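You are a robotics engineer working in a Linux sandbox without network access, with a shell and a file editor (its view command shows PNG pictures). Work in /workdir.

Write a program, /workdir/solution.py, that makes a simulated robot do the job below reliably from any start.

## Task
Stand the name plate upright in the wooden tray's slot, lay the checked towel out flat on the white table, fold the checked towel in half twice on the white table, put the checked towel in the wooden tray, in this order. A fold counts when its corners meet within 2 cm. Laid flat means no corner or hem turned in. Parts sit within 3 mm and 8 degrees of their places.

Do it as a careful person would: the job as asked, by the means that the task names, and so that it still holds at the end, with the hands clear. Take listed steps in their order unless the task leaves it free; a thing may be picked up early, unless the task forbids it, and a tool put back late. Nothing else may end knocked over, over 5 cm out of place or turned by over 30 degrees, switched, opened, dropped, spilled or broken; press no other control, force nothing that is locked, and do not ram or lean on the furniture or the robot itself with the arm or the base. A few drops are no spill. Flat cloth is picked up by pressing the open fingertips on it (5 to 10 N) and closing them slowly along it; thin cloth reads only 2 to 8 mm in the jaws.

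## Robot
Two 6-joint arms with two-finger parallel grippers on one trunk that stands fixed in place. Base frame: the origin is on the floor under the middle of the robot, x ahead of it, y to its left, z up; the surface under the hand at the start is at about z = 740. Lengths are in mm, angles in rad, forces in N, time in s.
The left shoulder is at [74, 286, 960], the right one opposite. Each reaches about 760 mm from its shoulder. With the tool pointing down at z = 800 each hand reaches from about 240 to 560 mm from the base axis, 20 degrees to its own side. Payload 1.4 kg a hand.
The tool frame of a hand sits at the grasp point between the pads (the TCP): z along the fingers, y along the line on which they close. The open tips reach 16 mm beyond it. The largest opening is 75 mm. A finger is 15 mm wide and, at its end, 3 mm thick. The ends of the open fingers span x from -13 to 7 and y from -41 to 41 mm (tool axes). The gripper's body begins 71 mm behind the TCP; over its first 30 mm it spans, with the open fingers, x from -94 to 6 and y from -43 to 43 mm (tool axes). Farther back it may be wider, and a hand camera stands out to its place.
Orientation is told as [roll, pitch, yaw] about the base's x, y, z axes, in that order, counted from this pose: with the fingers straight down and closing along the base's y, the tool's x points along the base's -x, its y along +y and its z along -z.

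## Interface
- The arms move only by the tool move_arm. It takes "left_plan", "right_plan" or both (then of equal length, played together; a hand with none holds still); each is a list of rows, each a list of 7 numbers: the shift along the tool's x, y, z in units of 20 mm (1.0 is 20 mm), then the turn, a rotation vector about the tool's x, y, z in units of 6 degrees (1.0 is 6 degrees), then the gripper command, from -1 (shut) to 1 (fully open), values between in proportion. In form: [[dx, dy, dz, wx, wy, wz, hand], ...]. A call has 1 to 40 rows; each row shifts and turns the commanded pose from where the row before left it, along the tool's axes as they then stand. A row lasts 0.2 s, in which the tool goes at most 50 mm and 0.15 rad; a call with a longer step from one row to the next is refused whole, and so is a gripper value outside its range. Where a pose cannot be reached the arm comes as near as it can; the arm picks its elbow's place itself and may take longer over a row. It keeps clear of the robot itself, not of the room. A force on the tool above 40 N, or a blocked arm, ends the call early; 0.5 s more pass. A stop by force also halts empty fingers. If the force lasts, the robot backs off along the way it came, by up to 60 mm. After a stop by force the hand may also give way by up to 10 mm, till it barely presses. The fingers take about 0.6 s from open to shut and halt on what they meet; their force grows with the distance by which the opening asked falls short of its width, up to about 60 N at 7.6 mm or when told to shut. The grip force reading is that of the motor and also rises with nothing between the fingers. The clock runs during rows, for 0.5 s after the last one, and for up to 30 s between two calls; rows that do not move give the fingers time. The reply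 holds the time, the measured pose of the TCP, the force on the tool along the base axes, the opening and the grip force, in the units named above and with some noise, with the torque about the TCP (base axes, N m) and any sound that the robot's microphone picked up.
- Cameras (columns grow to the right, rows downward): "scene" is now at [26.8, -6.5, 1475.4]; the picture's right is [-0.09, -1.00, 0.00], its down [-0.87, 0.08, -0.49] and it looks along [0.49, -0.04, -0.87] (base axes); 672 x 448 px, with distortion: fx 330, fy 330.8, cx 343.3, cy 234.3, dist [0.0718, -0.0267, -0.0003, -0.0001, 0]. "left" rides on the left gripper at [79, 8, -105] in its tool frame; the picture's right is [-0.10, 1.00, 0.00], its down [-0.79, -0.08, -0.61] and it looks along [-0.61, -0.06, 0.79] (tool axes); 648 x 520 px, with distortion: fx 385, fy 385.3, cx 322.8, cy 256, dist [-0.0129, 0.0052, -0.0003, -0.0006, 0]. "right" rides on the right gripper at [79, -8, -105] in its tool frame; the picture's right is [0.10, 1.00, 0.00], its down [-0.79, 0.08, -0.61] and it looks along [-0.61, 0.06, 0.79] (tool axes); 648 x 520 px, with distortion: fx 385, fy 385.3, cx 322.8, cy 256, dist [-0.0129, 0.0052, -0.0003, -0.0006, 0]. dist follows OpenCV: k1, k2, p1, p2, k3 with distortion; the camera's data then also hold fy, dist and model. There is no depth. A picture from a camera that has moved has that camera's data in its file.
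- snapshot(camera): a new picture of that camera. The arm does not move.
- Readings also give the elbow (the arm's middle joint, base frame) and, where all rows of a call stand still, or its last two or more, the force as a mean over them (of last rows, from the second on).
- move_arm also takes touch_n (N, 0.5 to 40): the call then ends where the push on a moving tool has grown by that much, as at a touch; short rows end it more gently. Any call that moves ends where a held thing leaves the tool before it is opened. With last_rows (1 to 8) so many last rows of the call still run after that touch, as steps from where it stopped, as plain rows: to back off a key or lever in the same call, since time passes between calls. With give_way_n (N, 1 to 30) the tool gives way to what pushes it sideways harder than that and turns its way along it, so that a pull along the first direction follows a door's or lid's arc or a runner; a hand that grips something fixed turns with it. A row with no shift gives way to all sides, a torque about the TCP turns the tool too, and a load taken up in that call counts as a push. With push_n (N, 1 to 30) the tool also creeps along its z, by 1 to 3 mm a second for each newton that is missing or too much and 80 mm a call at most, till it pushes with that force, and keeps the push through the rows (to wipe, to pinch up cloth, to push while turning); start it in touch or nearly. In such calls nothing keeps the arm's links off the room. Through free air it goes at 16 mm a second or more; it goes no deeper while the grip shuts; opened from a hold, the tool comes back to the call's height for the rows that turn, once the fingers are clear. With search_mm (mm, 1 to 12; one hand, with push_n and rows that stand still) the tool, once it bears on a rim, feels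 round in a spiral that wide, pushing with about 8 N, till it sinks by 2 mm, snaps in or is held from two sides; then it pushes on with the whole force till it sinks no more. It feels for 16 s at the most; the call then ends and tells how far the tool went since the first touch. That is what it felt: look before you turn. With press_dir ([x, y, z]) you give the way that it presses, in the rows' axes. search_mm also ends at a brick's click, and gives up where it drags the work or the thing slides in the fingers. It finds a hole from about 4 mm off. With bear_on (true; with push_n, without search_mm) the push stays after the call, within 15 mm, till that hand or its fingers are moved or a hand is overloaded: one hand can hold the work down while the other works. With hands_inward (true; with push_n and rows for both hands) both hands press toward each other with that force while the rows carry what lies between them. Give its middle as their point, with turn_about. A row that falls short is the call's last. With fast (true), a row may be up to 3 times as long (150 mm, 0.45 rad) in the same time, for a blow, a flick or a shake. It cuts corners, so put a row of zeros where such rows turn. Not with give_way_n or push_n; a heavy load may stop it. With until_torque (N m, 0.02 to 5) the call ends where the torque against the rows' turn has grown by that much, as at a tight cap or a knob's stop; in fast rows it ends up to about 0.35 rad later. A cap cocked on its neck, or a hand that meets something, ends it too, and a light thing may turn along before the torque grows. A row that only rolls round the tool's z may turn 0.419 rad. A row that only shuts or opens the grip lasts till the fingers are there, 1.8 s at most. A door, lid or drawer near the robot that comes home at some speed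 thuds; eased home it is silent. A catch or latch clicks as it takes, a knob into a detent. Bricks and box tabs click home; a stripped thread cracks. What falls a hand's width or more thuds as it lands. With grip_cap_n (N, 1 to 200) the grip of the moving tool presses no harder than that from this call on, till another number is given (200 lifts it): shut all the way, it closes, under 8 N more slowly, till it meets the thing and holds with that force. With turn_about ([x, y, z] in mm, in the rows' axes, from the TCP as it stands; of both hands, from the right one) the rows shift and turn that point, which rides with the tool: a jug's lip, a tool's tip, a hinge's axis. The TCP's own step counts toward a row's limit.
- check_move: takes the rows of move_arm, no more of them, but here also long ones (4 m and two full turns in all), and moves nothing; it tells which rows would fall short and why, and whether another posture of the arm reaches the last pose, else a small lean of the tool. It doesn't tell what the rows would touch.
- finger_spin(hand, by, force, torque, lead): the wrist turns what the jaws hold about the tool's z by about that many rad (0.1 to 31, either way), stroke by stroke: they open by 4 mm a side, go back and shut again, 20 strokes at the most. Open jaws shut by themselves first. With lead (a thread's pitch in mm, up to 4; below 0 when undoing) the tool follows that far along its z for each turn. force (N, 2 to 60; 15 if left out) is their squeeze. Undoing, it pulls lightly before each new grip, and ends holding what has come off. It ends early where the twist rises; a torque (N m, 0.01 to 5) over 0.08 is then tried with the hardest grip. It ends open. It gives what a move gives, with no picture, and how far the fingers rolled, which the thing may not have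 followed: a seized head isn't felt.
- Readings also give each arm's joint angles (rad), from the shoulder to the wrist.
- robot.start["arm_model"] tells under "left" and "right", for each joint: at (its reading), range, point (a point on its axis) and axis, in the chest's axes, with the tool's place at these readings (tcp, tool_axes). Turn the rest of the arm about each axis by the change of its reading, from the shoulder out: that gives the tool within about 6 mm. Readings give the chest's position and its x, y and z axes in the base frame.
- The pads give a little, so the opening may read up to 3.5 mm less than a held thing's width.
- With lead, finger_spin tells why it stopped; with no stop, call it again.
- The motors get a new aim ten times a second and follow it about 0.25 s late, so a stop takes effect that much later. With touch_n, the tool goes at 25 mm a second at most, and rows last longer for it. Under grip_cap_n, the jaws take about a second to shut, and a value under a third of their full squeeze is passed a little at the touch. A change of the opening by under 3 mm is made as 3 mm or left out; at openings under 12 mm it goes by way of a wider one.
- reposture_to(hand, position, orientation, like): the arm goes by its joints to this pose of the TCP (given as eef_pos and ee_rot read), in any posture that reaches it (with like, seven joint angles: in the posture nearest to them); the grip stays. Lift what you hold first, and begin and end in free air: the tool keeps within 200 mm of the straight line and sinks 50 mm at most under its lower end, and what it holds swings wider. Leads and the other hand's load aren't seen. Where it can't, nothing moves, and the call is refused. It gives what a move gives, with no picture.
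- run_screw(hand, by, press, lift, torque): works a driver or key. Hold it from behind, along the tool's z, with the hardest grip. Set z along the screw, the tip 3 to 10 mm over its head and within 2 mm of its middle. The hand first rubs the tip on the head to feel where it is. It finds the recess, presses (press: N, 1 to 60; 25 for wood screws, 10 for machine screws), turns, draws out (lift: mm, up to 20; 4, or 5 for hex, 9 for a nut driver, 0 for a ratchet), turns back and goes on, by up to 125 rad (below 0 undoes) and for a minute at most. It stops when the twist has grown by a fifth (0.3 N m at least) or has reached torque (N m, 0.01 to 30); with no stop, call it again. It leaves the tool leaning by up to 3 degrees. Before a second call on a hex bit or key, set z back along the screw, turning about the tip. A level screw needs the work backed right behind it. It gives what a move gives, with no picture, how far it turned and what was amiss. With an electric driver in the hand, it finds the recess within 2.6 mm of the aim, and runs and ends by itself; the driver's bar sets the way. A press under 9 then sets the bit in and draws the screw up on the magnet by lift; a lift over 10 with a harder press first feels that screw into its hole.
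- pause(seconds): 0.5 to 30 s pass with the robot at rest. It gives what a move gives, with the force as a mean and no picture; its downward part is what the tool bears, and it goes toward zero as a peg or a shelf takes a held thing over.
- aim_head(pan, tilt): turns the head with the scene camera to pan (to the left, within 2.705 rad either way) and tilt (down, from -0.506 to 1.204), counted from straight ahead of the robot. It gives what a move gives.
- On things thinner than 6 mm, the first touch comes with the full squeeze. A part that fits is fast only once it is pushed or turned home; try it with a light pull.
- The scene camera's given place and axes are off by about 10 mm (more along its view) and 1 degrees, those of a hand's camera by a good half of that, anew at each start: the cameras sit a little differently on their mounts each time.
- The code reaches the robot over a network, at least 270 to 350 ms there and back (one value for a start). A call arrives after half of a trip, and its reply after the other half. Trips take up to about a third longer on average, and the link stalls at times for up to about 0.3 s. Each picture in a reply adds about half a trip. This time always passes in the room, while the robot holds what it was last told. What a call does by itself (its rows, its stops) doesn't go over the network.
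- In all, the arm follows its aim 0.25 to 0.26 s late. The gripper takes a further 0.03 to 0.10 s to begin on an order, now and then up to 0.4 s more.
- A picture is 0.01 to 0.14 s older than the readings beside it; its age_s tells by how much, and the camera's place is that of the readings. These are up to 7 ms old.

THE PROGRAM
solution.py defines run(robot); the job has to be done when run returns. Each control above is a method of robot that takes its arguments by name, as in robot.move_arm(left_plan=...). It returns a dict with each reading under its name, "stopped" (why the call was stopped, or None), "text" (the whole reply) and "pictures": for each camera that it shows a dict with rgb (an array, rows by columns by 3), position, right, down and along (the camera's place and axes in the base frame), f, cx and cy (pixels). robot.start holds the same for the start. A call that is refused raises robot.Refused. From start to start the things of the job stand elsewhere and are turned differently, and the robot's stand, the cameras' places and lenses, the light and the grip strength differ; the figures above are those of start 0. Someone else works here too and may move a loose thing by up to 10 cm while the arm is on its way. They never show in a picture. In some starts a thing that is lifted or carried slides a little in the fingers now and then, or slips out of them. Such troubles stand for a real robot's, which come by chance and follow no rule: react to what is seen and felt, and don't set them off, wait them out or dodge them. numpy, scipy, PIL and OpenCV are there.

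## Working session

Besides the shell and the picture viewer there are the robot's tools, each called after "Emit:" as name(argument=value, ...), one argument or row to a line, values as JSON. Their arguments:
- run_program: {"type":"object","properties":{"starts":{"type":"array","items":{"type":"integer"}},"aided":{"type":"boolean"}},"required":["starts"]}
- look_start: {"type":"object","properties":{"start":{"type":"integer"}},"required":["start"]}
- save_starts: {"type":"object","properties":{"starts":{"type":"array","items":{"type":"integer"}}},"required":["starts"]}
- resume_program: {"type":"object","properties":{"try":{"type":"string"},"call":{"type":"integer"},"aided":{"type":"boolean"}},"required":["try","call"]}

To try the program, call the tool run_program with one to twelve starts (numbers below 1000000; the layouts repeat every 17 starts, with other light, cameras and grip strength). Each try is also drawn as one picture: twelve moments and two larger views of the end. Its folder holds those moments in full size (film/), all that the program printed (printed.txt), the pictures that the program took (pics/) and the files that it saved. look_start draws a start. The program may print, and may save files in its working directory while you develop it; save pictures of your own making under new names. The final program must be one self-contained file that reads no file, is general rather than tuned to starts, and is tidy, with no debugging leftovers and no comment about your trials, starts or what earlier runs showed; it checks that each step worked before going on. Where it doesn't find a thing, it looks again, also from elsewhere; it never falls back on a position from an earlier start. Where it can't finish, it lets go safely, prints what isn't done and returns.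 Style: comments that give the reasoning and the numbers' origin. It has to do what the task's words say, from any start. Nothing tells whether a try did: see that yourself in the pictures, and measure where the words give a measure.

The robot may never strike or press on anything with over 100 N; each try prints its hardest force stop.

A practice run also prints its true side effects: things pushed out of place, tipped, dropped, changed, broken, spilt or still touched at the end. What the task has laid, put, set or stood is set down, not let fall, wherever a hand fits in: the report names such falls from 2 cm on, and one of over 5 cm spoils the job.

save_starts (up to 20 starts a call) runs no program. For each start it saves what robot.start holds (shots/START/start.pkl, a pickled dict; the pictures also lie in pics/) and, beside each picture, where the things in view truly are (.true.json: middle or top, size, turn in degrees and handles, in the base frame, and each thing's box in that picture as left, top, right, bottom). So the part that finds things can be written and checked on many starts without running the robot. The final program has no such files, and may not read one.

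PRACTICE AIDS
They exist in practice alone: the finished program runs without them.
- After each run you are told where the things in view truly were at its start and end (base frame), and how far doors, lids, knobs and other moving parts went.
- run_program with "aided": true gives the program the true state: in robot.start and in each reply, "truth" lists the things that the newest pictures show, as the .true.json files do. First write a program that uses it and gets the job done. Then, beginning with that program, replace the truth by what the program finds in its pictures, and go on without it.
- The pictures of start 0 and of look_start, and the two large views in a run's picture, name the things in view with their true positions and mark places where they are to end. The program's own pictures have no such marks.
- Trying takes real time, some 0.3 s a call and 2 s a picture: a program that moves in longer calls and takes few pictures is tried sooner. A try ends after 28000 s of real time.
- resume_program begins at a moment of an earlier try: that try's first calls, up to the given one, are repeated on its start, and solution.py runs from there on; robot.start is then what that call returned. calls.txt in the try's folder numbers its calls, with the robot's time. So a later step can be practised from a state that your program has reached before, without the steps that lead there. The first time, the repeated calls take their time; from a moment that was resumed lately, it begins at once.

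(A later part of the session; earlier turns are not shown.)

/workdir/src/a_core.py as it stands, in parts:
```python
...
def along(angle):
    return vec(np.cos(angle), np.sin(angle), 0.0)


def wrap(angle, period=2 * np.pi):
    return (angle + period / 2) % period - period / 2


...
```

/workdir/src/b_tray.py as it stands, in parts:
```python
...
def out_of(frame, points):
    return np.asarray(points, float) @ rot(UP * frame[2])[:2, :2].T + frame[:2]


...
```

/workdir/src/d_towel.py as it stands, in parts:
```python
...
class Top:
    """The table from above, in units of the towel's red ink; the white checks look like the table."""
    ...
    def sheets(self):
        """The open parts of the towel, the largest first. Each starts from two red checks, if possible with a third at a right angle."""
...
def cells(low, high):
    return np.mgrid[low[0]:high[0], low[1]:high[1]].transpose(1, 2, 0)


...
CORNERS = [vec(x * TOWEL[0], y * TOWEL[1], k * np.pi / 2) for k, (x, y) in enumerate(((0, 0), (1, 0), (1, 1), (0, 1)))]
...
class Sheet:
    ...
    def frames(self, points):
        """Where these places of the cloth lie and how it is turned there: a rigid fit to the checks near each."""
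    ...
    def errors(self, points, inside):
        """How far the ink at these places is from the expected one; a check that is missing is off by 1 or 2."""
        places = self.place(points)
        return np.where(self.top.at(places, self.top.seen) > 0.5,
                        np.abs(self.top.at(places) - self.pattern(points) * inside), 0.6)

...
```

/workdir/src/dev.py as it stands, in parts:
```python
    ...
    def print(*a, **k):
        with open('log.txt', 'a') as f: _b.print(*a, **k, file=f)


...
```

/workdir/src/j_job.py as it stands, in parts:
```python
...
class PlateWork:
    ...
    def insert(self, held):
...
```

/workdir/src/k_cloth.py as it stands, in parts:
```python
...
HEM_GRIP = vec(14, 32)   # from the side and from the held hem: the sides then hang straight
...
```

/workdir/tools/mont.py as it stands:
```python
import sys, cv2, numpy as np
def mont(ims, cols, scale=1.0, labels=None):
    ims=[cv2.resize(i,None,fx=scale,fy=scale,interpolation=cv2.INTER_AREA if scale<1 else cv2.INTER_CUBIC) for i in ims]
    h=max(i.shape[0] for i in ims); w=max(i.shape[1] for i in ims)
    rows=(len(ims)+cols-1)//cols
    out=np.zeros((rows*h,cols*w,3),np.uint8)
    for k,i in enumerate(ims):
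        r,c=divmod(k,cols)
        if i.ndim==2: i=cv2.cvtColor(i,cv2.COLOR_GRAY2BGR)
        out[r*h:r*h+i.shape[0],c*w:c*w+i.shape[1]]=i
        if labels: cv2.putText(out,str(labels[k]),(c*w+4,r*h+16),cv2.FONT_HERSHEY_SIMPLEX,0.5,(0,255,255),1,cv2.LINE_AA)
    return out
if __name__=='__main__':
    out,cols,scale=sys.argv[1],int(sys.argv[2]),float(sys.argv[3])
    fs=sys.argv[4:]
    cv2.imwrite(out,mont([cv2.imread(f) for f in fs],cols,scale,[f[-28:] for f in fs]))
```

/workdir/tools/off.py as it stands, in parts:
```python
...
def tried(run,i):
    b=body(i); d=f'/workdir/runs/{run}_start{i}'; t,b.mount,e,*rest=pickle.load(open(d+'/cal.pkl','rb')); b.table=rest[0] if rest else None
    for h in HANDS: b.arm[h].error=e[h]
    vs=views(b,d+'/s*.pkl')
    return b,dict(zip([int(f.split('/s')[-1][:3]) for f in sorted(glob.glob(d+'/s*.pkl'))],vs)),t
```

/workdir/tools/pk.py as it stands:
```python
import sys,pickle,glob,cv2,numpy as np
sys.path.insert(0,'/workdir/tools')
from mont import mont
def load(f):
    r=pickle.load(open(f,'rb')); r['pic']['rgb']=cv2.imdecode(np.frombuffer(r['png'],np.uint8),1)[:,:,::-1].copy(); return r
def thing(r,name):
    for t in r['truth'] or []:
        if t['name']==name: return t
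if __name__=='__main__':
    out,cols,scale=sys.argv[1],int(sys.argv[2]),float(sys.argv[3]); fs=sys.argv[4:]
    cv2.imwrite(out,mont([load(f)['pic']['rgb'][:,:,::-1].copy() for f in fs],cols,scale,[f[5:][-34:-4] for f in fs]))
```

View /workdir/tmp/a.png

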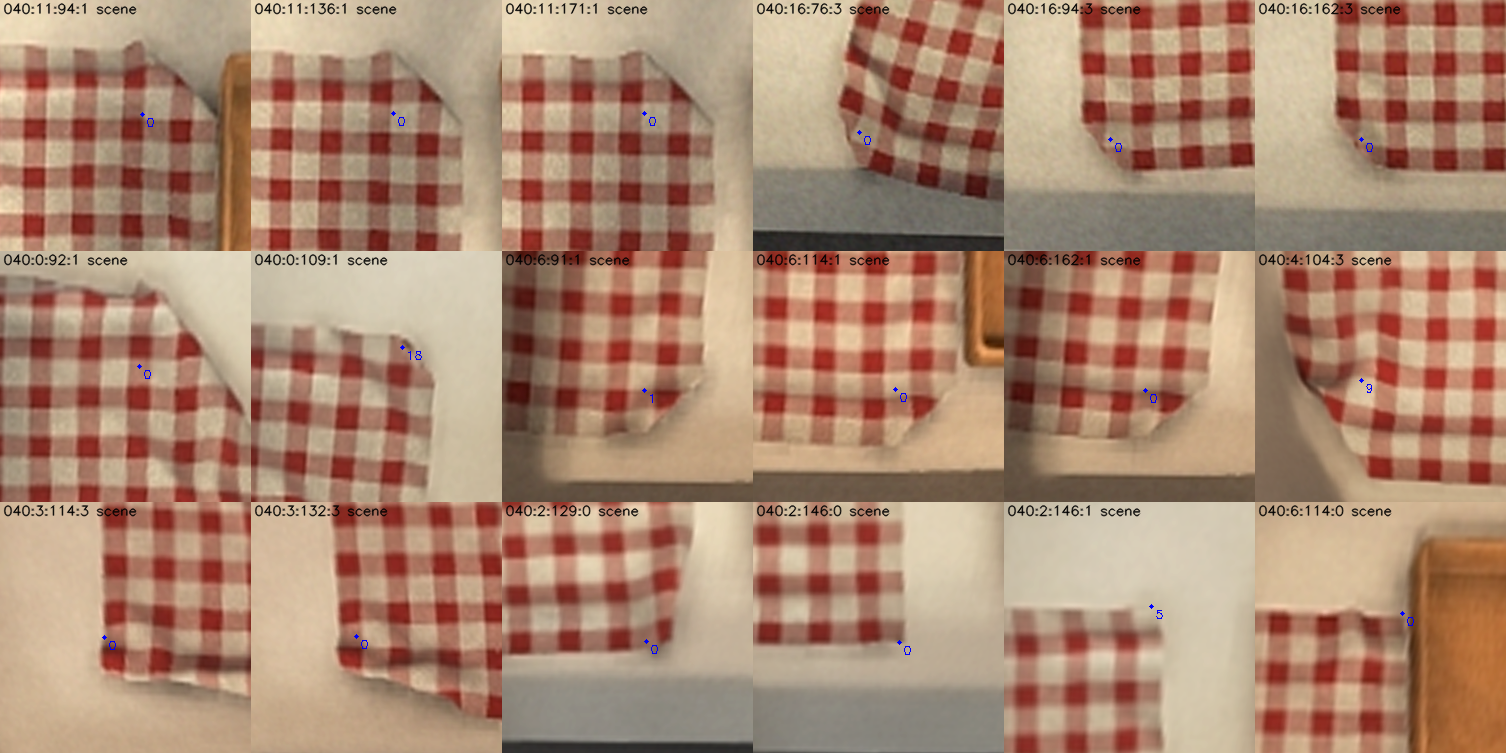

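```bash
cd /workdir; cat tmp/lab.py; cat tools/embed.py; cat >> src/d_towel.py <<'E'

    def turned_in(self, k):
        """The line along which corner k is turned in: its point nearest to the corner, the heading
        across it to the outside, and the flap's depth."""
        points = (cells((0, 0), (50, 50)).reshape(-1, 2) + 0.5) * 5
        on_cloth = out_of(CORNERS[k], points)
        gain = self.errors(on_cloth, 1) - self.errors(on_cloth, 0)          # from taking a point for bare table
        lines = [(angle, depth) for angle in np.radians(np.arange(0, 91, 5)) for depth in range(10, 90, 3)]
        angle, depth = max(lines, key=lambda line: gain[points @ along(line[0])[:2] < line[1]].sum())
        foot = self.frames(out_of(CORNERS[k], np.maximum(depth * along(angle)[:2], HEM_GRIP[0])))
        return foot[:2], foot[2] + CORNERS[k][2] + angle + np.pi, depth
E
python - <<'E'
import sys; sys.path.insert(0,'/workdir/tools')
from off import *
for i,k in ((11,136),(16,94),(16,162),(0,92),(0,109),(6,114),(4,104),(3,114),(2,129)):
    b,vs,t=tried('040',i); sh=Top(vs[k],b.table,t).sheets()[0]
    for n,c in enumerate(sh.corners):
        if c.flaw>0.15: f,a,d=sh.turned_in(n); print(i,k,n,'%.2f'%c.flaw,c.frame[:2],f,np.degrees(wrap(a)).round(),d)
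E
```

```text
class Lab(Flattening):
    def st(self,tag=''):
        top=self.look(); r=self.body.robot; t=r.thing('checked towel'); print('#%d'%r.n,tag,'share %.2f'%top.share(),t['lies_open'],[round(c[2]-741) for c in t['own_corners']]); return top
    def level(self,poses,tag):
        b=self.body
        print(tag,' '.join('%s roll %.1f lean %.1f off %s F%s'%(h[0],np.degrees(b.pose(h)[1][2,1]),np.degrees(b.pose(h)[1][2,0]-R[2,0]),(b.pose(h)[0]-p),np.array(b.now[h+'_wrist_force'])) for h,(p,R) in poses.items()))
    def pinch(self, poses, inward):
        body = self.body
        self.hover(poses, 30, opening(PINCH_MM))
        body.move({h: (p + 12 * UP, R) for h, (p, R) in poses.items()}, step=9, rest=1); self.level(poses,'hover')
        body.move({h: (p - PRESS * UP, R) for h, (p, R) in poses.items()}, step=9, rest=2); self.level(poses,'press')
        if body.jaws(poses, -1.0, rows=5): body.jaws(poses, -1.0, rows=2)
        self.level(poses,'shut')
        body.move({h: (p + 20 * UP, R) for h, (p, R) in poses.items()}, step=14)
        for hand, (p, R) in poses.items():
            dev_pinch(body,hand,(p,R))
            if body.width(hand) > 0.5: self.holds[hand] = inward[hand] - heading(R[:, 1]) + np.pi / 2
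        if len(self.holds)<2: raise Lost
    def two(self,x,z,tilt,y,span):
        o={}
        for h in HANDS:
            R=rot(vec(0,-rad(tilt),0))@tool_down(-SIDE[h]*np.pi/2); p=vec(x,y+SIDE[h]*span/2,z)-TIP*R[:,2]; o[h]=(p,R)
            if self.body.arm[h].margin(p,R)<0.05: print('margin',h,x,z,tilt,self.body.arm[h].margin(p,R))
        return o
    def seq(self,qs,**k):
        r=self.body.move({h:[q[h] for q in qs] for h in HANDS},**k)
        if r: print('STOP',r)
    def snap(self):
        for h in HANDS: self.body.look(h)
    def near_poses(self,top,inset=(14,32)):
        poses={}
        for hand,(miss,flaw,frame,phase) in self.near_corners(top).items():
            poses[hand]=self.pinch_pose(hand,out_of(frame,inset if hand=='left' else inset[::-1]),frame[2] if hand=='left' else frame[2]+np.pi/2,3)
        return poses
"""embed.py run start : CAL literal for resumed runs"""
import sys; sys.path.insert(0,'/workdir/tools')
from off import *
run,i=sys.argv[1],int(sys.argv[2]); t,m,e,table=pickle.load(open(f'runs/{run}_start{i}/cal.pkl','rb'))[:4]; b=body(i)
L=lambda a: np.round(np.array(a,float),6).tolist()
print('CAL =',dict(tray=L(t),table=L(table),mount={c:L(v) for c,v in m.items()},error={c:L(v) for c,v in e.items()},seat={h:(L(p),L(R)) for h,(p,R) in b.seat.items()}))
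11 136 1 0.60 [ 259.8 -164.8] [ 273.8 -150.9] -136.0 10
11 136 2 0.76 [ 574.2 -165.7] [ 551.2 -137.6] -51.0 37
16 94 0 1.12 [255.3 228.5] [273.1 211.3] 137.0 25
16 162 0 0.23 [ 588.2 -231.5] [ 574.2 -217.6] 1.0 10
16 162 1 0.17 [584.6 200.7] [570.6 186.9] 5.0 10
16 162 2 1.08 [272.1 198.8] [289.3 181.3] 135.0 25
0 92 2 1.41 [ 589.1 -277.4] [ 535.2 -208.1] -52.0 88
6 114 1 0.86 [ 263.7 -254.7] [ 285.  -229.1] -131.0 34
6 114 2 0.60 [ 573.7 -261. ] [ 560.7 -246.9] -22.0 13
6 114 3 0.18 [594.4 164.5] [580.  151.9] 42.0 10
4 104 0 1.83 [277.4 334. ] [312.6 282.2] 127.0 64
4 104 1 0.22 [254.4 -99.7] [268.3 -85.7] -136.0 10
4 104 2 0.15 [ 558.9 -103. ] [546.  -88.3] -88.0 10
3 114 0 0.29 [ 588.4 -205.9] [ 572.9 -191.5] -11.0 16
3 114 1 0.15 [604.4 222.9] [589.6 209.9] 3.0 10
3 114 2 1.73 [294.2 226.7] [335.4 211.4] 168.0 43
2 129 1 0.73 [ 270.4 -258.6] [ 281.9 -234.1] -96.0 25
2 129 2 0.15 [ 579.5 -246.4] [ 565.1 -232.9] -83.0 10
```

```bash
cd /workdir; ls; wc -l src/*; cat src/a_core.py
```

```text
__pycache__
core0.py
exp.py
exp_plate.py
expc.py
pics
runs
shots
solution.py
src
start0
tmp
tools
  377 src/a_core.py
  163 src/b_tray.py
  154 src/c_plate.py
  236 src/d_towel.py
   85 src/dev.py
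  310 src/j_job.py
  318 src/k_cloth.py
 1643 total
from collections import namedtuple

import numpy as np
import cv2
from scipy import ndimage, optimize
from scipy.spatial.transform import Rotation

HANDS = ("left", "right")
SIDE = {"left": 1.0, "right": -1.0}
OTHER = {"left": "right", "right": "left"}
UP = np.array([0.0, 0.0, 1.0])
TABLE_Z = 740.0                       # given height of the work surface
TIP = 16.0                            # the fingertips reach this far beyond the TCP
OPEN_MM = 75.0
DOWN = np.diag([-1.0, 1.0, -1.0])     # tool axes at roll = pitch = yaw = 0
HAND_HULL = np.array([(x, y, z) for y in (-50, 50) for x, z in ((-94, -71), (6, -71), (50, -90), (100, -100))])  # body, camera


class Trouble(Exception):
    """A step cannot be done."""


# ---------------------------------------------------------------- geometry

def vec(*v):
    return np.array(v, float)


def norm(v):
    return float(np.linalg.norm(v))


def unit(v):
    return np.asarray(v, float) / max(norm(v), 1e-9)


def at_height(p, z):
    return vec(p[0], p[1], z)


def heading(v):
    return float(np.arctan2(v[1], v[0]))


def along(angle):
    return vec(np.cos(angle), np.sin(angle), 0.0)


def wrap(angle, period=2 * np.pi):
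    return (angle + period / 2) % period - period / 2


def rot(v):
    return Rotation.from_rotvec(v).as_matrix()


def rotvec(R):
    return Rotation.from_matrix(R).as_rotvec()


def tool_down(yaw, lean=0.0, roll=0.0):
    """Fingers down with the hand camera looking toward yaw; lean swings the fingertips
    that way (about the closing line), roll swings them to the left of it."""
    cy, sy, cl, sl, cr, sr = np.cos(yaw), np.sin(yaw), np.cos(lean), np.sin(lean), np.cos(roll), np.sin(roll)
    return (np.array([[cy, -sy, 0], [sy, cy, 0], [0, 0, 1]]) @ np.array([[cl, 0, -sl], [0, 1, 0], [sl, 0, cl]])
            @ np.array([[1, 0, 0], [0, cr, -sr], [0, sr, cr]]) @ DOWN)


# ---------------------------------------------------------------- arm kinematics

class Arm:
    """Closed-form kinematics; the lengths and limits are taken from the robot's arm_model.
    Joints here: azimuth, shoulder, elbow, wrist pitch, wrist side tilt, roll."""

    def __init__(self, model, chest):
        point, axis = np.array(model["point"]) + chest, np.array(model["axis"])
        at, limits = np.array(model["at"]), np.array(model["range"])
        self.base = at_height(point[0], point[1][2])
        self.offset = norm(point[1] - self.base)
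        self.upper, self.fore = norm(point[3] - point[1]), norm(point[4] - point[3])
        self.crank = at[1] + at[3] - np.arccos((point[4] - point[3])[2] / self.fore)
        wrist = point[6] + axis[6] * ((point[5] - point[6]) @ axis[6])
        self.link = norm(wrist - point[4])
        self.tcp = np.array(model["tool_axes"]) @ (np.array(model["tcp"]) + chest - wrist)
        self.limits = np.array([[-2.5, 2.5], limits[1], limits[3], limits[4],
                                limits[5] - np.pi / 2, limits[6]])
        self.error = np.zeros(6)
        self.floor = lambda points: TABLE_Z          # how high the things under these points are

    def points(self, q):
        """Shoulder, elbow, wrist pitch joint and wrist centre."""
        out = along(q[0])
        pts = [self.base + self.offset * out]
        for length, a in ((self.upper, q[1]), (self.fore, q[1] + q[2] - self.crank),
                          (self.link, q[1] + q[2] + q[3])):
            pts.append(pts[-1] + length * (out * np.sin(a) + UP * np.cos(a)))
        return pts

    def pose(self, q):
        R = self.axes(q[0], q[1] + q[2] + q[3], q[4], q[5])
        return self.points(q)[3] + R @ self.tcp, R

    @staticmethod
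    def axes(azimuth, pitch, side, roll):
        return rot(UP * azimuth) @ Rotation.from_euler("YXZ", [pitch, side, roll]).as_matrix()

    def angles(self, p, R):
        """The inverse of axes."""
        azimuth = heading(p - R @ self.tcp - self.base)
        c, s = np.cos(azimuth), np.sin(azimuth)
        M = np.array([[c, s, 0], [-s, c, 0], [0, 0, 1]]) @ R
        return vec(azimuth, np.arctan2(M[0, 2], M[2, 2]) % (2 * np.pi),
                   -np.arcsin(np.clip(M[1, 2], -1, 1)), np.arctan2(M[1, 0], M[1, 1]))

    def true(self, p, R, sign=1.0):
        """Where the hand is when it reads (p, R): each joint's reading is off by a steady angle."""
        q = self.joints(p, R)
        return (p, R) if q is None else self.pose(q + sign * self.error)

    def read(self, p, R):
        return self.true(p, R, -1.0)

    def joints(self, p, R):
        """The elbow-up solution, or None beyond the arm's length."""
        w = p - R @ self.tcp - self.base
        azimuth, pitch, side, roll = self.angles(p, R)
        r = np.hypot(w[0], w[1]) - self.offset - self.link * np.sin(pitch)
        z = w[2] - self.link * np.cos(pitch)
        bend = (r * r + z * z - self.upper ** 2 - self.fore ** 2) / (2 * self.upper * self.fore)
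        if abs(bend) >= 1:
            return None
        bend = np.arccos(bend)
        shoulder = np.arctan2(r, z) - np.arctan2(self.fore * np.sin(bend), self.upper + self.fore * np.cos(bend))
        elbow = bend + self.crank
        return vec(azimuth, shoulder, elbow, pitch - shoulder - elbow, side, roll)

    def margin(self, p, R):
        """Rad left to the nearest joint limit; a nearly straight elbow counts as one."""
        q = self.joints(p, R)
        if q is None:
            return -1.0
        q = q - self.error
        return float(min((q - self.limits[:, 0]).min(), (self.limits[:, 1] - q).min(),
                         q[2] - self.crank - 0.3))

    def fits(self, p, R, margin=0.1):
        hull = p + HAND_HULL @ R.T
        return (hull[:, 2] - self.floor(hull)).min() > 12 and self.margin(p, R) > margin

    def reach(self, tip, yaw, lean=0.0, on_table=False, yaw_cost=1.0):
        """The pose with the fingertips at tip that is nearest to the wished yaw and lean.
        On the table both tips must be level, and beyond 38 degrees of lean the camera would touch."""
        leans = np.arange(-10, 39, 4) if on_table else np.arange(-10, 91, 8)
        rolls = [0] if on_table else np.arange(-60, 61, 10)
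        grid = np.radians([(t, l, r) for t in np.arange(-90, 91, 10) for l in leans for r in rolls])
        grid = np.vstack([[0, lean, 0], grid])
        cost = (yaw_cost * grid[:, 0]) ** 2 + (grid[:, 1] - lean) ** 2 + 1.5 * grid[:, 2] ** 2
        for turn, tilt, roll in grid[np.argsort(cost, kind="stable")]:
            R = tool_down(yaw + turn, tilt, roll)
            p = tip - TIP * R[:, 2]
            if self.fits(p, R) and (not on_table or self.margin(p + 60 * UP, R) > 0.05):
                return p, R
        return None

    def hold(self, tip, yaw, lean=0.0):
        """The same for a hand that carries cloth. It gains reach by swinging its fingers away from the
        robot, if possible about the base's y, which doesn't twist a hem held between both hands."""
        outward = heading(tip - self.base)
        grid = np.array([(tilt, share * outward, turn) for tilt in np.radians(np.arange(-35, 100, 5))
                         for share in (0, 0.35, 0.7, 1) for turn in np.radians(np.arange(-180, 180, 15))])
        cost = 0.3 * (grid[:, 0] - lean) ** 2 + 2 * (grid[:, 1] * np.sin(grid[:, 0])) ** 2 + grid[:, 2] ** 2
        for tilt, way, turn in grid[np.argsort(cost, kind="stable")]:
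            R = rot(tilt * along(way - np.pi / 2)) @ tool_down(yaw + turn)
            p = tip - TIP * R[:, 2]
            if self.fits(p, R, 0.12):
                return p, R
        return None


# ---------------------------------------------------------------- cameras

class View:
    """A picture with the pinhole model of its camera (R: right, down, along as columns)."""

    def __init__(self, picture, camera="scene"):
        self.camera, self.tool, self.opening = camera, None, OPEN_MM
        self.rgb = np.ascontiguousarray(picture["rgb"][:, :, :3]).astype(np.uint8)
        self.K = np.array([[picture["f"], 0, picture["cx"]],
                           [0, picture.get("fy", picture["f"]), picture["cy"]], [0, 0, 1.0]])
        self.dist = np.array(picture.get("dist", np.zeros(5)), float)
        axes = np.array([picture["right"], picture["down"], picture["along"]], float).T
        self.R = Rotation.from_matrix(axes).as_matrix()
        self.p = np.array(picture["position"], float)
        self.given = self.p, self.R

    def hues(self, blur=0.8):
        """log(R/G) and log(G/B): shadows hardly change these."""
        f = cv2.GaussianBlur(self.rgb.astype(np.float32), (0, 0), blur) + 4
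        return np.log(f[..., 0] / f[..., 1]), np.log(f[..., 1] / f[..., 2])

    def hidden(self):
        """The pixels that a hand camera's own fingers and gripper cover, with a margin."""
        mask = np.zeros(self.rgb.shape[:2], np.uint8)
        if self.tool is not None:
            p, R = self.tool
            for side in (-1, 1):
                finger = [(x, side * (self.opening / 2 + y), z) for x, y, z in
                          ((7, 0, 16), (7, 3, 16), (-13, 0, 16), (7, 27, -50), (-50, 0, -60), (7, 0, -75), (7, 20, -75))]
                cv2.fillConvexPoly(mask, cv2.convexHull(self.project(p + finger @ R.T).astype(np.int32)), 1)
            mask[int(self.project(p + R @ vec(6, 0, -64))[1]):] = 1
        return cv2.dilate(mask, np.ones((13, 13), np.uint8)) > 0

    def inside(self, pixels, margin=0):
        rows, columns = self.rgb.shape[:2]
        return ((pixels >= margin) & (pixels <= vec(columns - 1, rows - 1) - margin)).all(-1)

    def project(self, points):
        points = np.asarray(points, float)
        c = (points - self.p) @ self.R
        depth = np.maximum(c[..., 2], 1e-3)
        x, y = c[..., 0] / depth, c[..., 1] / depth
        r2 = np.minimum(x * x + y * y, 2.2)       # the lens polynomial holds only within the picture
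        k1, k2, p1, p2, k3 = self.dist[:5]
        gain = 1 + r2 * (k1 + r2 * (k2 + r2 * k3))
        u = x * gain + 2 * p1 * x * y + p2 * (r2 + 2 * x * x)
        v = y * gain + p1 * (r2 + 2 * y * y) + 2 * p2 * x * y
        return np.stack([self.K[0, 0] * u + self.K[0, 2], self.K[1, 1] * v + self.K[1, 2]], -1)

    def rays(self, pixels):
        pixels = np.asarray(pixels, float)
        flat = cv2.undistortPoints(pixels.reshape(-1, 1, 2), self.K, self.dist).reshape(-1, 2)
        d = np.c_[flat, np.ones(len(flat))] @ self.R.T
        return (d / np.linalg.norm(d, axis=1, keepdims=True)).reshape(pixels.shape[:-1] + (3,))

    def on_level(self, pixels, z):
        d = self.rays(pixels)
        return self.p + d * ((z - self.p[2]) / np.minimum(d[..., 2], -1e-3))[..., None]


# ---------------------------------------------------------------- motion

ROW_MM, ROW_RAD = 20.0, np.radians(6.0)      # the units of a move_arm row


class Body:
    """Moves the arms to poses in the base frame. Rows are relative, so the commanded pose
    (aim) is kept here; it differs from the measured one when a hand presses on something."""

    def __init__(self, robot):
        self.robot, self.now = robot, robot.start
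        chest = np.array(self.now["chest position"], float)
        self.arm = {h: Arm(robot.start["arm_model"][h], chest) for h in HANDS}
        self.grip = {h: 1.0 for h in HANDS}
        self.told = {h: self.reading(h) for h in HANDS}
        self.mount = {camera: np.zeros(6) for camera in ("scene",) + HANDS}    # shift and turn, camera axes
        self.seat = {}                                                         # hand cameras, tool axes
        for hand in HANDS:
            view, (p, R) = View(robot.start["pictures"][hand]), self.reading(hand)
            self.seat[hand] = R.T @ (view.p - p), R.T @ view.R

    def reading(self, hand):
        R = Rotation.from_euler("xyz", self.now[hand + "_ee_rot"]).as_matrix() @ DOWN
        return np.array(self.now[hand + "_eef_pos"], float), R

    def pose(self, hand):
        return self.arm[hand].true(*self.reading(hand))

    def aim(self, hand):
        return self.arm[hand].true(*self.told[hand])

    def tip(self, hand):
        p, R = self.pose(hand)
        return p + TIP * R[:, 2]

    def width(self, hand):
        return float(self.now[hand + "_grip_width"])

    def look(self, camera):
        view = View(self.robot.snapshot(camera=camera)["pictures"][camera], camera)
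        if camera in HANDS:
            view.opening = self.width(camera)
        return self.correct(view)

    def correct(self, view):
        """Puts the view's camera where it truly is; a hand's view also gets the tool's pose."""
        p, R = view.given
        if view.camera in HANDS:
            shift, turn = self.seat[view.camera]
            view.tool = self.arm[view.camera].true(p - R @ turn.T @ shift, R @ turn.T)
            p, R = view.tool[0] + view.tool[1] @ shift, view.tool[1] @ turn
        mount = self.mount[view.camera]
        view.p, view.R = p + R @ mount[:3], R @ rot(mount[3:])
        return view

    def play(self, paths, **options):
        """paths: for each hand a list of (position, axes, grip), one for each row."""
        count = max(len(path) for path in paths.values())
        paths = {h: [(*self.arm[h].read(p, R), grip) for p, R, grip in path] for h, path in paths.items()}
        plans, last = {h: [] for h in paths}, dict(self.told)
        for k in range(count):
            ends = {h: path[min(k, len(path) - 1)] for h, path in paths.items()}
            parts = max(max(norm(p - last[h][0]) / 49, norm(rotvec(last[h][1].T @ R)) / 0.148)
                        for h, (p, R, _) in ends.items())       # a row goes 50 mm and 0.15 rad at the most
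            parts /= 3 if options.get("fast") else 1
            for hand, (*end, grip) in ends.items():
                for p, R in self.route(hand, last[hand], end, int(parts) + 1, False):
                    p0, R0 = last[hand]
                    row = np.r_[R0.T @ (p - p0) / ROW_MM, rotvec(R0.T @ R) / ROW_RAD, np.clip(grip, -1, 1)]
                    plans[hand].append([float(x) for x in row])
                    last[hand] = p, R
        for first in range(0, max(map(len, plans.values())), 40):
            part = {hand + "_plan": rows[first:first + 40] for hand, rows in plans.items()}
            self.now = self.robot.move_arm(**part, **options)
            for hand in plans:
                self.grip[hand] = part[hand + "_plan"][-1][6]
            if self.now["stopped"]:
                break
        stopped = self.now["stopped"]
        for hand, path in paths.items():
            p, R = self.reading(hand)
            astray = norm(p - path[-1][0]) > 35 or norm(rotvec(R.T @ path[-1][1])) > 0.12
            self.told[hand] = (p, R) if self.now["stopped"] or astray else path[-1][:2]
            stopped = stopped or (astray and "fell short")
        return stopped

    def route(self, hand, start, goal, count, by_joints):
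        """count poses from start to goal, on a straight line or evenly in the joints."""
        arm = self.arm[hand]
        steps = np.arange(1, count + 1) / count
        if by_joints:
            q0, q1 = arm.joints(*start), arm.joints(*goal)
            if q0 is not None and q1 is not None:
                return [arm.pose(q0 + s * (q1 - q0)) for s in steps]
        turn = rotvec(start[1].T @ goal[1])
        return [(start[0] + s * (goal[0] - start[0]), start[1] @ rot(s * turn)) for s in steps]

    def move(self, goals, step=40.0, by_joints=False, grip=None, rest=0, **options):
        """goals: for each hand a pose or a list of poses, passed together, at step mm a row."""
        goals = {h: g if isinstance(g, list) else [g] for h, g in goals.items()}
        last = {h: self.aim(h) for h in goals}
        paths = {h: [] for h in goals}
        for k in range(max(len(g) for g in goals.values())):
            ends = {h: g[min(k, len(g) - 1)] for h, g in goals.items()}
            count = 1
            while True:
                legs = {h: self.route(h, last[h], ends[h], count, by_joints) for h in goals}
                over = max(max(norm(b[0] - a[0]) / step, norm(rotvec(a[1].T @ b[1])) / 0.14)
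                           for h, leg in legs.items() for a, b in zip([last[h]] + leg, leg))
                if over <= 1.0:
                    break
                count = max(count + 1, int(count * over))
            for h, leg in legs.items():
                paths[h] += [(p, R, self.grip[h] if grip is None else grip) for p, R in leg]
            last = ends
        return self.play({h: path + path[-1:] * rest for h, path in paths.items()}, **options)

    def approach(self, hand, goal, back, distances):
        """Nears goal by way of these distances along back. Friction leaves the hand a few mm off its aim,
        by a lag that changes little while no joint turns back; each step makes up for most of the lag read."""
        self.move({hand: (goal[0] + distances[0] * back, goal[1])}, step=6, rest=1)
        for before, distance in zip(distances, distances[1:]):
            (p, R), (aim, axes) = self.pose(hand), self.aim(hand)
            lag = goal[0] + before * back - p
            self.move({hand: (aim + 0.75 * lag + (distance - before) * back, goal[1] @ R.T @ axes)}, step=6, rest=1)

    def jaws(self, hands, grip, rows=4, rest=2, **options):
        """Brings the fingers to grip over that many rows while the arms stand still."""
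        paths = {}
        for hand in hands:
            values = list(np.linspace(self.grip[hand], grip, rows + 1)[1:]) + [grip] * rest
            paths[hand] = [(*self.aim(hand), g) for g in values]
        return self.play(paths, **options)


def opening(mm):
    """The gripper command for that opening."""
    return 2.0 * mm / OPEN_MM - 1.0
```

```bash
cd /workdir; cat src/d_towel.py
```

```text
# ---------------------------------------------------------------- seeing the table and the towel

TABLE_SIZE = vec(590, 1070)       # as measured, like the towel's size
CHECK = 20.0                      # the towel is 22 by 16 checks
TOWEL = vec(440, 320)
CLOTH_Z = TABLE_Z + 1.5
RES = 2.0                         # mm a pixel in top views, about the scene camera's resolution


def level_grid(low, high):
    x, y = np.meshgrid(np.arange(low[0], high[0], RES), np.arange(low[1], high[1], RES), indexing="ij")
    return np.stack([x, y, np.full_like(x, CLOTH_Z)], -1)


def find_table(view, tray):
    """The table top's (low, high) corners. It stands square to the robot, so each edge is a line with a
    gradient nearly all along it. The stand hides the near edge, which follows from the depth."""
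    grid = level_grid((200, -1100), (1100, 1100))
    x, y = grid[:, 0, 0], grid[0, :, 1]
    red, yellow = view.hues(0.5)
    layers = [sample(image, view.project(grid)) for image in (np.log(view.rgb[..., 1] + np.float32(10)), 3 * red, 3 * yellow)]

    def edges(axis, part):
        slopes = [ndimage.gaussian_filter(layer, np.roll((2, 6), axis), order=np.roll((1, 0), axis)) for layer in layers]
        return np.percentile(np.linalg.norm(slopes, axis=0)[part], 20, axis=1 - axis)

    back = edges(0, np.s_[:, np.abs(y - tray[1] + np.sign(tray[1]) * 250) < 300]) * (np.abs(x - tray[0] - 300) < 180)
    far = x[np.argmax(back > 0.7 * back.max())]
    sides = edges(1, (x > far - 400) & (x < far - 15))
    pairs = sides * np.interp(y + TABLE_SIZE[1], y, ndimage.maximum_filter1d(sides, 21), right=0)
    right = y[np.argmax(pairs * (np.abs(y + TABLE_SIZE[1] / 2 - tray[1]) < TABLE_SIZE[1] / 2 - 70))]
    return vec(far - TABLE_SIZE[0], right), vec(far, right + TABLE_SIZE[1])


class Top:
    """The table from above, in units of the towel's red ink; the white checks look like the table."""

    def __init__(self, view, table, tray):
        self.low = table[0] - 30
        grid = level_grid(self.low, table[1] + 30)
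        self.points, pixels = grid[..., :2], view.project(grid)
        behind = view.on_level(pixels, RIM_Z + 30)
        on_tray = [(np.abs(into(tray, p)) < TRAY_HALF + (25, 8)).all(-1) for p in (grid, behind)]
        self.seen = (view.inside(pixels, 2) & (sample(view.hidden().astype(np.float32), pixels) < 0.5) &
                     (sample(view.rgb[..., 0], pixels) > 28) & ~on_tray[0] & ~on_tray[1] &
                     ((self.points > table[0] - 5) & (self.points < table[1] + 5)).all(-1))
        red = sample(view.hues(0.5)[0], pixels)
        # Against the table, log(R/G) measures 0.27 more on pink checks and 0.93 more on red ones.
        ink = np.interp(red - np.percentile(red[self.seen], 20), (0.03, 0.27, 0.5, 0.93), (0, 1, 1.5, 2))
        self.ink = (ink * self.seen).astype(np.float32)
        self.cloth = self.outline()

    def outline(self):
        """The patch that holds the most red checks, with the white ones filled in."""
        inked = cv2.morphologyEx((self.ink > 0.7).astype(np.uint8), cv2.MORPH_OPEN, np.ones((3, 3), np.uint8))
        closed = cv2.morphologyEx(inked, cv2.MORPH_CLOSE, cv2.getStructuringElement(cv2.MORPH_ELLIPSE, (21, 21)))
        labels, _ = ndimage.label(ndimage.binary_fill_holes(closed))
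        reds = np.bincount(labels.ravel(), ((self.ink > 1.6) & (labels > 0)).ravel())
        return (labels == reds.argmax()) & (reds.max() > 100)

    def share(self):
        return self.cloth.sum() * RES ** 2 / TOWEL.prod()

    def at(self, points, image=None):
        image = self.ink if image is None else image.astype(np.float32)
        return sample(image, ((points - self.low) / RES)[..., ::-1])

    def inner(self, depth):
        """The points that lie at least that deep inside the outline."""
        return self.points[cv2.distanceTransform(self.cloth.astype(np.uint8), cv2.DIST_L2, 5) * RES >= depth]

    def bare(self, clearance):
        """The points with nothing but table that far round them."""
        free = (self.seen & ~self.cloth).astype(np.uint8)
        return self.points[cv2.distanceTransform(free, cv2.DIST_L2, 5) * RES >= clearance]

    def offset(self, other, point, radius=76, reach=30):
        """Where the cloth that lies round point here lies in the other view, as a shift; None if it isn't there."""
        half, more = int(radius / RES), int(reach / RES)
        patch, window = (point + np.mgrid[-n:n + 1, -n:n + 1].transpose(1, 2, 0) * RES for n in (half, half + more))
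        ours, weight = self.at(patch), self.at(patch, self.seen) * (np.linalg.norm(patch - point, axis=-1) < radius)
        theirs, seen = other.at(window), other.at(window, other.seen)
        sums = [cv2.matchTemplate(np.float32(a * seen), np.float32(b * weight), cv2.TM_CCORR)
                for a, b in ((theirs, ours), (theirs ** 2, 1), (1, ours ** 2))]
        likeness = sums[0] / np.sqrt(np.maximum(sums[1] * sums[2], 1.0))
        best = np.array(np.unravel_index(likeness.argmax(), likeness.shape))
        print("   offset", (best - more) * RES, "%.2f" % likeness.max())
        return (best - more) * RES if likeness.max() > 0.8 else None

    def within(self, tip, reach):
        """The point that lies deepest in the outline within reach of tip: at a corner, on its bisector."""
        depth = cv2.distanceTransform(self.cloth.astype(np.uint8), cv2.DIST_L2, 5)
        depth[np.linalg.norm(self.points - tip, axis=-1) > reach] = 0
        return self.points.reshape(-1, 2)[depth.argmax()] if depth.max() > 0 else tip

    def end(self, worth):
        """The point of the towel for which worth, a function of points, is highest."""
        points = self.inner(1)
        return points[np.argmax(worth(points))]

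    def reds(self):
        """The middles of the red checks."""
        smooth = ndimage.gaussian_filter(self.ink, 4 / RES)
        peaks = self.points[(smooth == ndimage.maximum_filter(smooth, 9)) & (smooth > 1.35) & self.cloth]
        around = np.mgrid[-14:15:2, -14:15:2].reshape(2, -1).T
        around = around[np.linalg.norm(around, axis=1) < 15]
        for _ in range(3):
            weights = np.clip(self.at(peaks[:, None] + around) - 1.2, 1e-3, 0.5)
            peaks = peaks + weights @ around / weights.sum(1, keepdims=True)
        return peaks

    def sheets(self):
        """The open parts of the towel, the largest first. Each starts from two red checks, if possible with a third at a right angle."""
        reds = self.reds()
        z = as_complex(reds)
        seeds, found, used = [], [], set()
        for i, j in zip(*np.nonzero(np.abs(np.abs(z - z[:, None]) - 2 * CHECK) < 5)):
            step = z[j] - z[i]
            seeds.append((abs(abs(step) - 2 * CHECK) + min(np.abs(z - z[i] - 1j * step).min(), 8), i, np.angle(step)))
        for _, i, angle in sorted(seeds):
            if i not in used:
                found.append(Sheet(self, reds, i, angle))
                used.update(found[-1].members)
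        found.sort(key=lambda sheet: -len(sheet.members))
        return [sheet for k, sheet in enumerate(found)
                if all(np.isin(sheet.members, larger.members).mean() < 0.5 for larger in found[:k])]


def as_complex(points):
    return np.asarray(points, float) @ (1, 1j)


def cells(low, high):
    return np.mgrid[low[0]:high[0], low[1]:high[1]].transpose(1, 2, 0)


def on_towel(points):
    return ((points > 0) & (points < TOWEL)).all(-1)


def worst(errors):
    return np.sqrt(np.mean(np.sort(errors)[..., -3:] ** 2, -1))


Corner = namedtuple("Corner", "flaw frame")       # frame: (x, y, yaw), with the cloth in its first quadrant
CORNERS = [vec(x * TOWEL[0], y * TOWEL[1], k * np.pi / 2) for k, (x, y) in enumerate(((0, 0), (1, 0), (1, 1), (0, 1)))]
ROUND_CORNER = (cells((-1, -1), (3, 3)).reshape(-1, 2) + 0.5) * CHECK      # 3 by 3 checks and the table next to them
CLEAN = 0.36        # a corner that lies flat has a flaw of 0.05 to 0.3, one with a check missing over 0.55


class Sheet:
    """An open part of the towel, followed from red check to red check. Places on the cloth are
    counted in mm from corner 0, with x along a long hem."""

    def __init__(self, top, reds, seed, angle):
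        self.top, self.turn = top, np.exp(1j * angle)
        self.members, self.on_cloth, self.on_table = [seed], np.zeros((1, 2)), reds[[seed]]
        steps = 2 * CHECK * np.array([(1, 0), (0, 1), (-1, 0), (0, -1)])
        while True:
            nexts, joined = np.unique((self.on_cloth[:, None] + steps).reshape(-1, 2), axis=0, return_counts=True)
            misses = as_complex(reds) - as_complex(self.place(nexts))[:, None]
            back = as_complex(self.on_table)[np.linalg.norm(nexts[:, None] - self.on_cloth, axis=-1).argmin(1)]
            misses /= np.exp(1j * np.angle(back - as_complex(self.place(nexts)) + 1e-9))[:, None]
            # A ridge brings the next check nearer, but hardly takes it aside.
            gaps = np.hypot(misses.real / np.where(misses.real > 0, 2.5, 1), misses.imag) / np.minimum(joined, 1.5)[:, None]
            gaps[:, self.members] = gaps[np.isin(as_complex(nexts), as_complex(self.on_cloth))] = np.inf
            fits = gaps.min(1) < min(gaps.min() + 1.5, 5.5)       # the surest ones first
            if not fits.any():
                break
            self.members += list(gaps.argmin(1)[fits])
            self.on_cloth, self.on_table = np.vstack([self.on_cloth, nexts[fits]]), reds[self.members]
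        self.find_hems()
        self.corners = [Corner(worst(self.errors(out_of(corner, ROUND_CORNER), ROUND_CORNER.min(1) > 0)),
                               self.frames(corner[:2]) + (0, 0, corner[2])) for corner in CORNERS]

    def frames(self, points):
        """Where these places of the cloth lie and how it is turned there: a rigid fit to the checks near each."""
        m, z, q = as_complex(self.on_cloth), as_complex(self.on_table), as_complex(points)[..., None]
        squares = np.abs(q - m) ** 2
        wide, close = (np.exp((squares.min(-1, keepdims=True) - squares) / (2 * s * s)) for s in (70, 25))
        wide, close = wide / wide.sum(-1, keepdims=True), close / close.sum(-1, keepdims=True)
        turn = (wide * (z - (wide @ z)[..., None]) * np.conj(m - (wide @ m)[..., None])).sum(-1) + 20 * self.turn
        place = close @ z + turn / np.abs(turn) * (q[..., 0] - close @ m)
        return np.stack([place.real, place.imag, np.angle(turn)], -1)

    def place(self, points):
        return self.frames(points)[..., :2]

    def pattern(self, points):
        """Two sets of stripes add up to 0 (white), 1 (pink) or 2 (red)."""
        return (np.abs(wrap(points - self.on_cloth[0], 2 * CHECK)) < CHECK / 2).sum(-1)

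    def find_hems(self):
        """Lays the towel's rectangle at the place that looks most like a corner and takes in most checks."""
        options = []
        for turn in np.arange(4) * np.pi / 2:
            tips = (self.on_cloth[:, None] - out_of(vec(0, 0, turn), (cells((0, 0), (2, 2)) + 0.5) * CHECK).reshape(-1, 2))
            tips = tips.reshape(-1, 2)
            flaws = worst(self.errors(tips[:, None] + out_of(vec(0, 0, turn), ROUND_CORNER), ROUND_CORNER.min(1) > 0))
            for k in np.argsort(flaws)[:4]:
                for frame in (np.r_[tips[k], turn], np.r_[out_of(np.r_[tips[k], turn], (TOWEL[1], 0)), turn + np.pi / 2]):
                    options.append((on_towel(into(frame, self.on_cloth)).sum() - 30 * min(flaws[k], 0.5) - flaws[k], frame))
        frame = max(options, key=lambda option: option[0])[1]
        self.on_cloth, self.turn = into(frame, self.on_cloth).round(), self.turn * np.exp(1j * frame[2])

    def errors(self, points, inside):
        """How far the ink at these places is from the expected one; a check that is missing is off by 1 or 2."""
        places = self.place(points)
        return np.where(self.top.at(places, self.top.seen) > 0.5,
                        np.abs(self.top.at(places) - self.pattern(points) * inside), 0.6)

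    def faults(self):
        """For each of the towel's checks, whether it is not where it belongs."""
        checks = (cells((0, 0), np.int32(TOWEL / CHECK)) + 0.5) * CHECK
        return self.errors(checks, 1) > 0.6

    def slack(self):
        """By how much the shortest of the four hems is too short: ridges take that up."""
        tips = np.array([corner.frame[:2] for corner in self.corners])
        return float(np.max(np.tile(TOWEL, 2) - np.linalg.norm(np.roll(tips, -1, 0) - tips, axis=1)))

    def flat(self):
        return max(corner.flaw for corner in self.corners) < CLEAN and self.faults().sum() <= 1 and self.slack() < 18

    def turned_in(self, k):
        """The line along which corner k is turned in: its point nearest to the corner, the heading
        across it to the outside, and the flap's depth."""
        points = (cells((0, 0), (50, 50)).reshape(-1, 2) + 0.5) * 5
        on_cloth = out_of(CORNERS[k], points)
        gain = self.errors(on_cloth, 1) - self.errors(on_cloth, 0)          # from taking a point for bare table
        lines = [(angle, depth) for angle in np.radians(np.arange(0, 91, 5)) for depth in range(10, 90, 3)]
        angle, depth = max(lines, key=lambda line: gain[points @ along(line[0])[:2] < line[1]].sum())
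        foot = self.frames(out_of(CORNERS[k], np.maximum(depth * along(angle)[:2], HEM_GRIP[0])))
        return foot[:2], foot[2] + CORNERS[k][2] + angle + np.pi, depth
```

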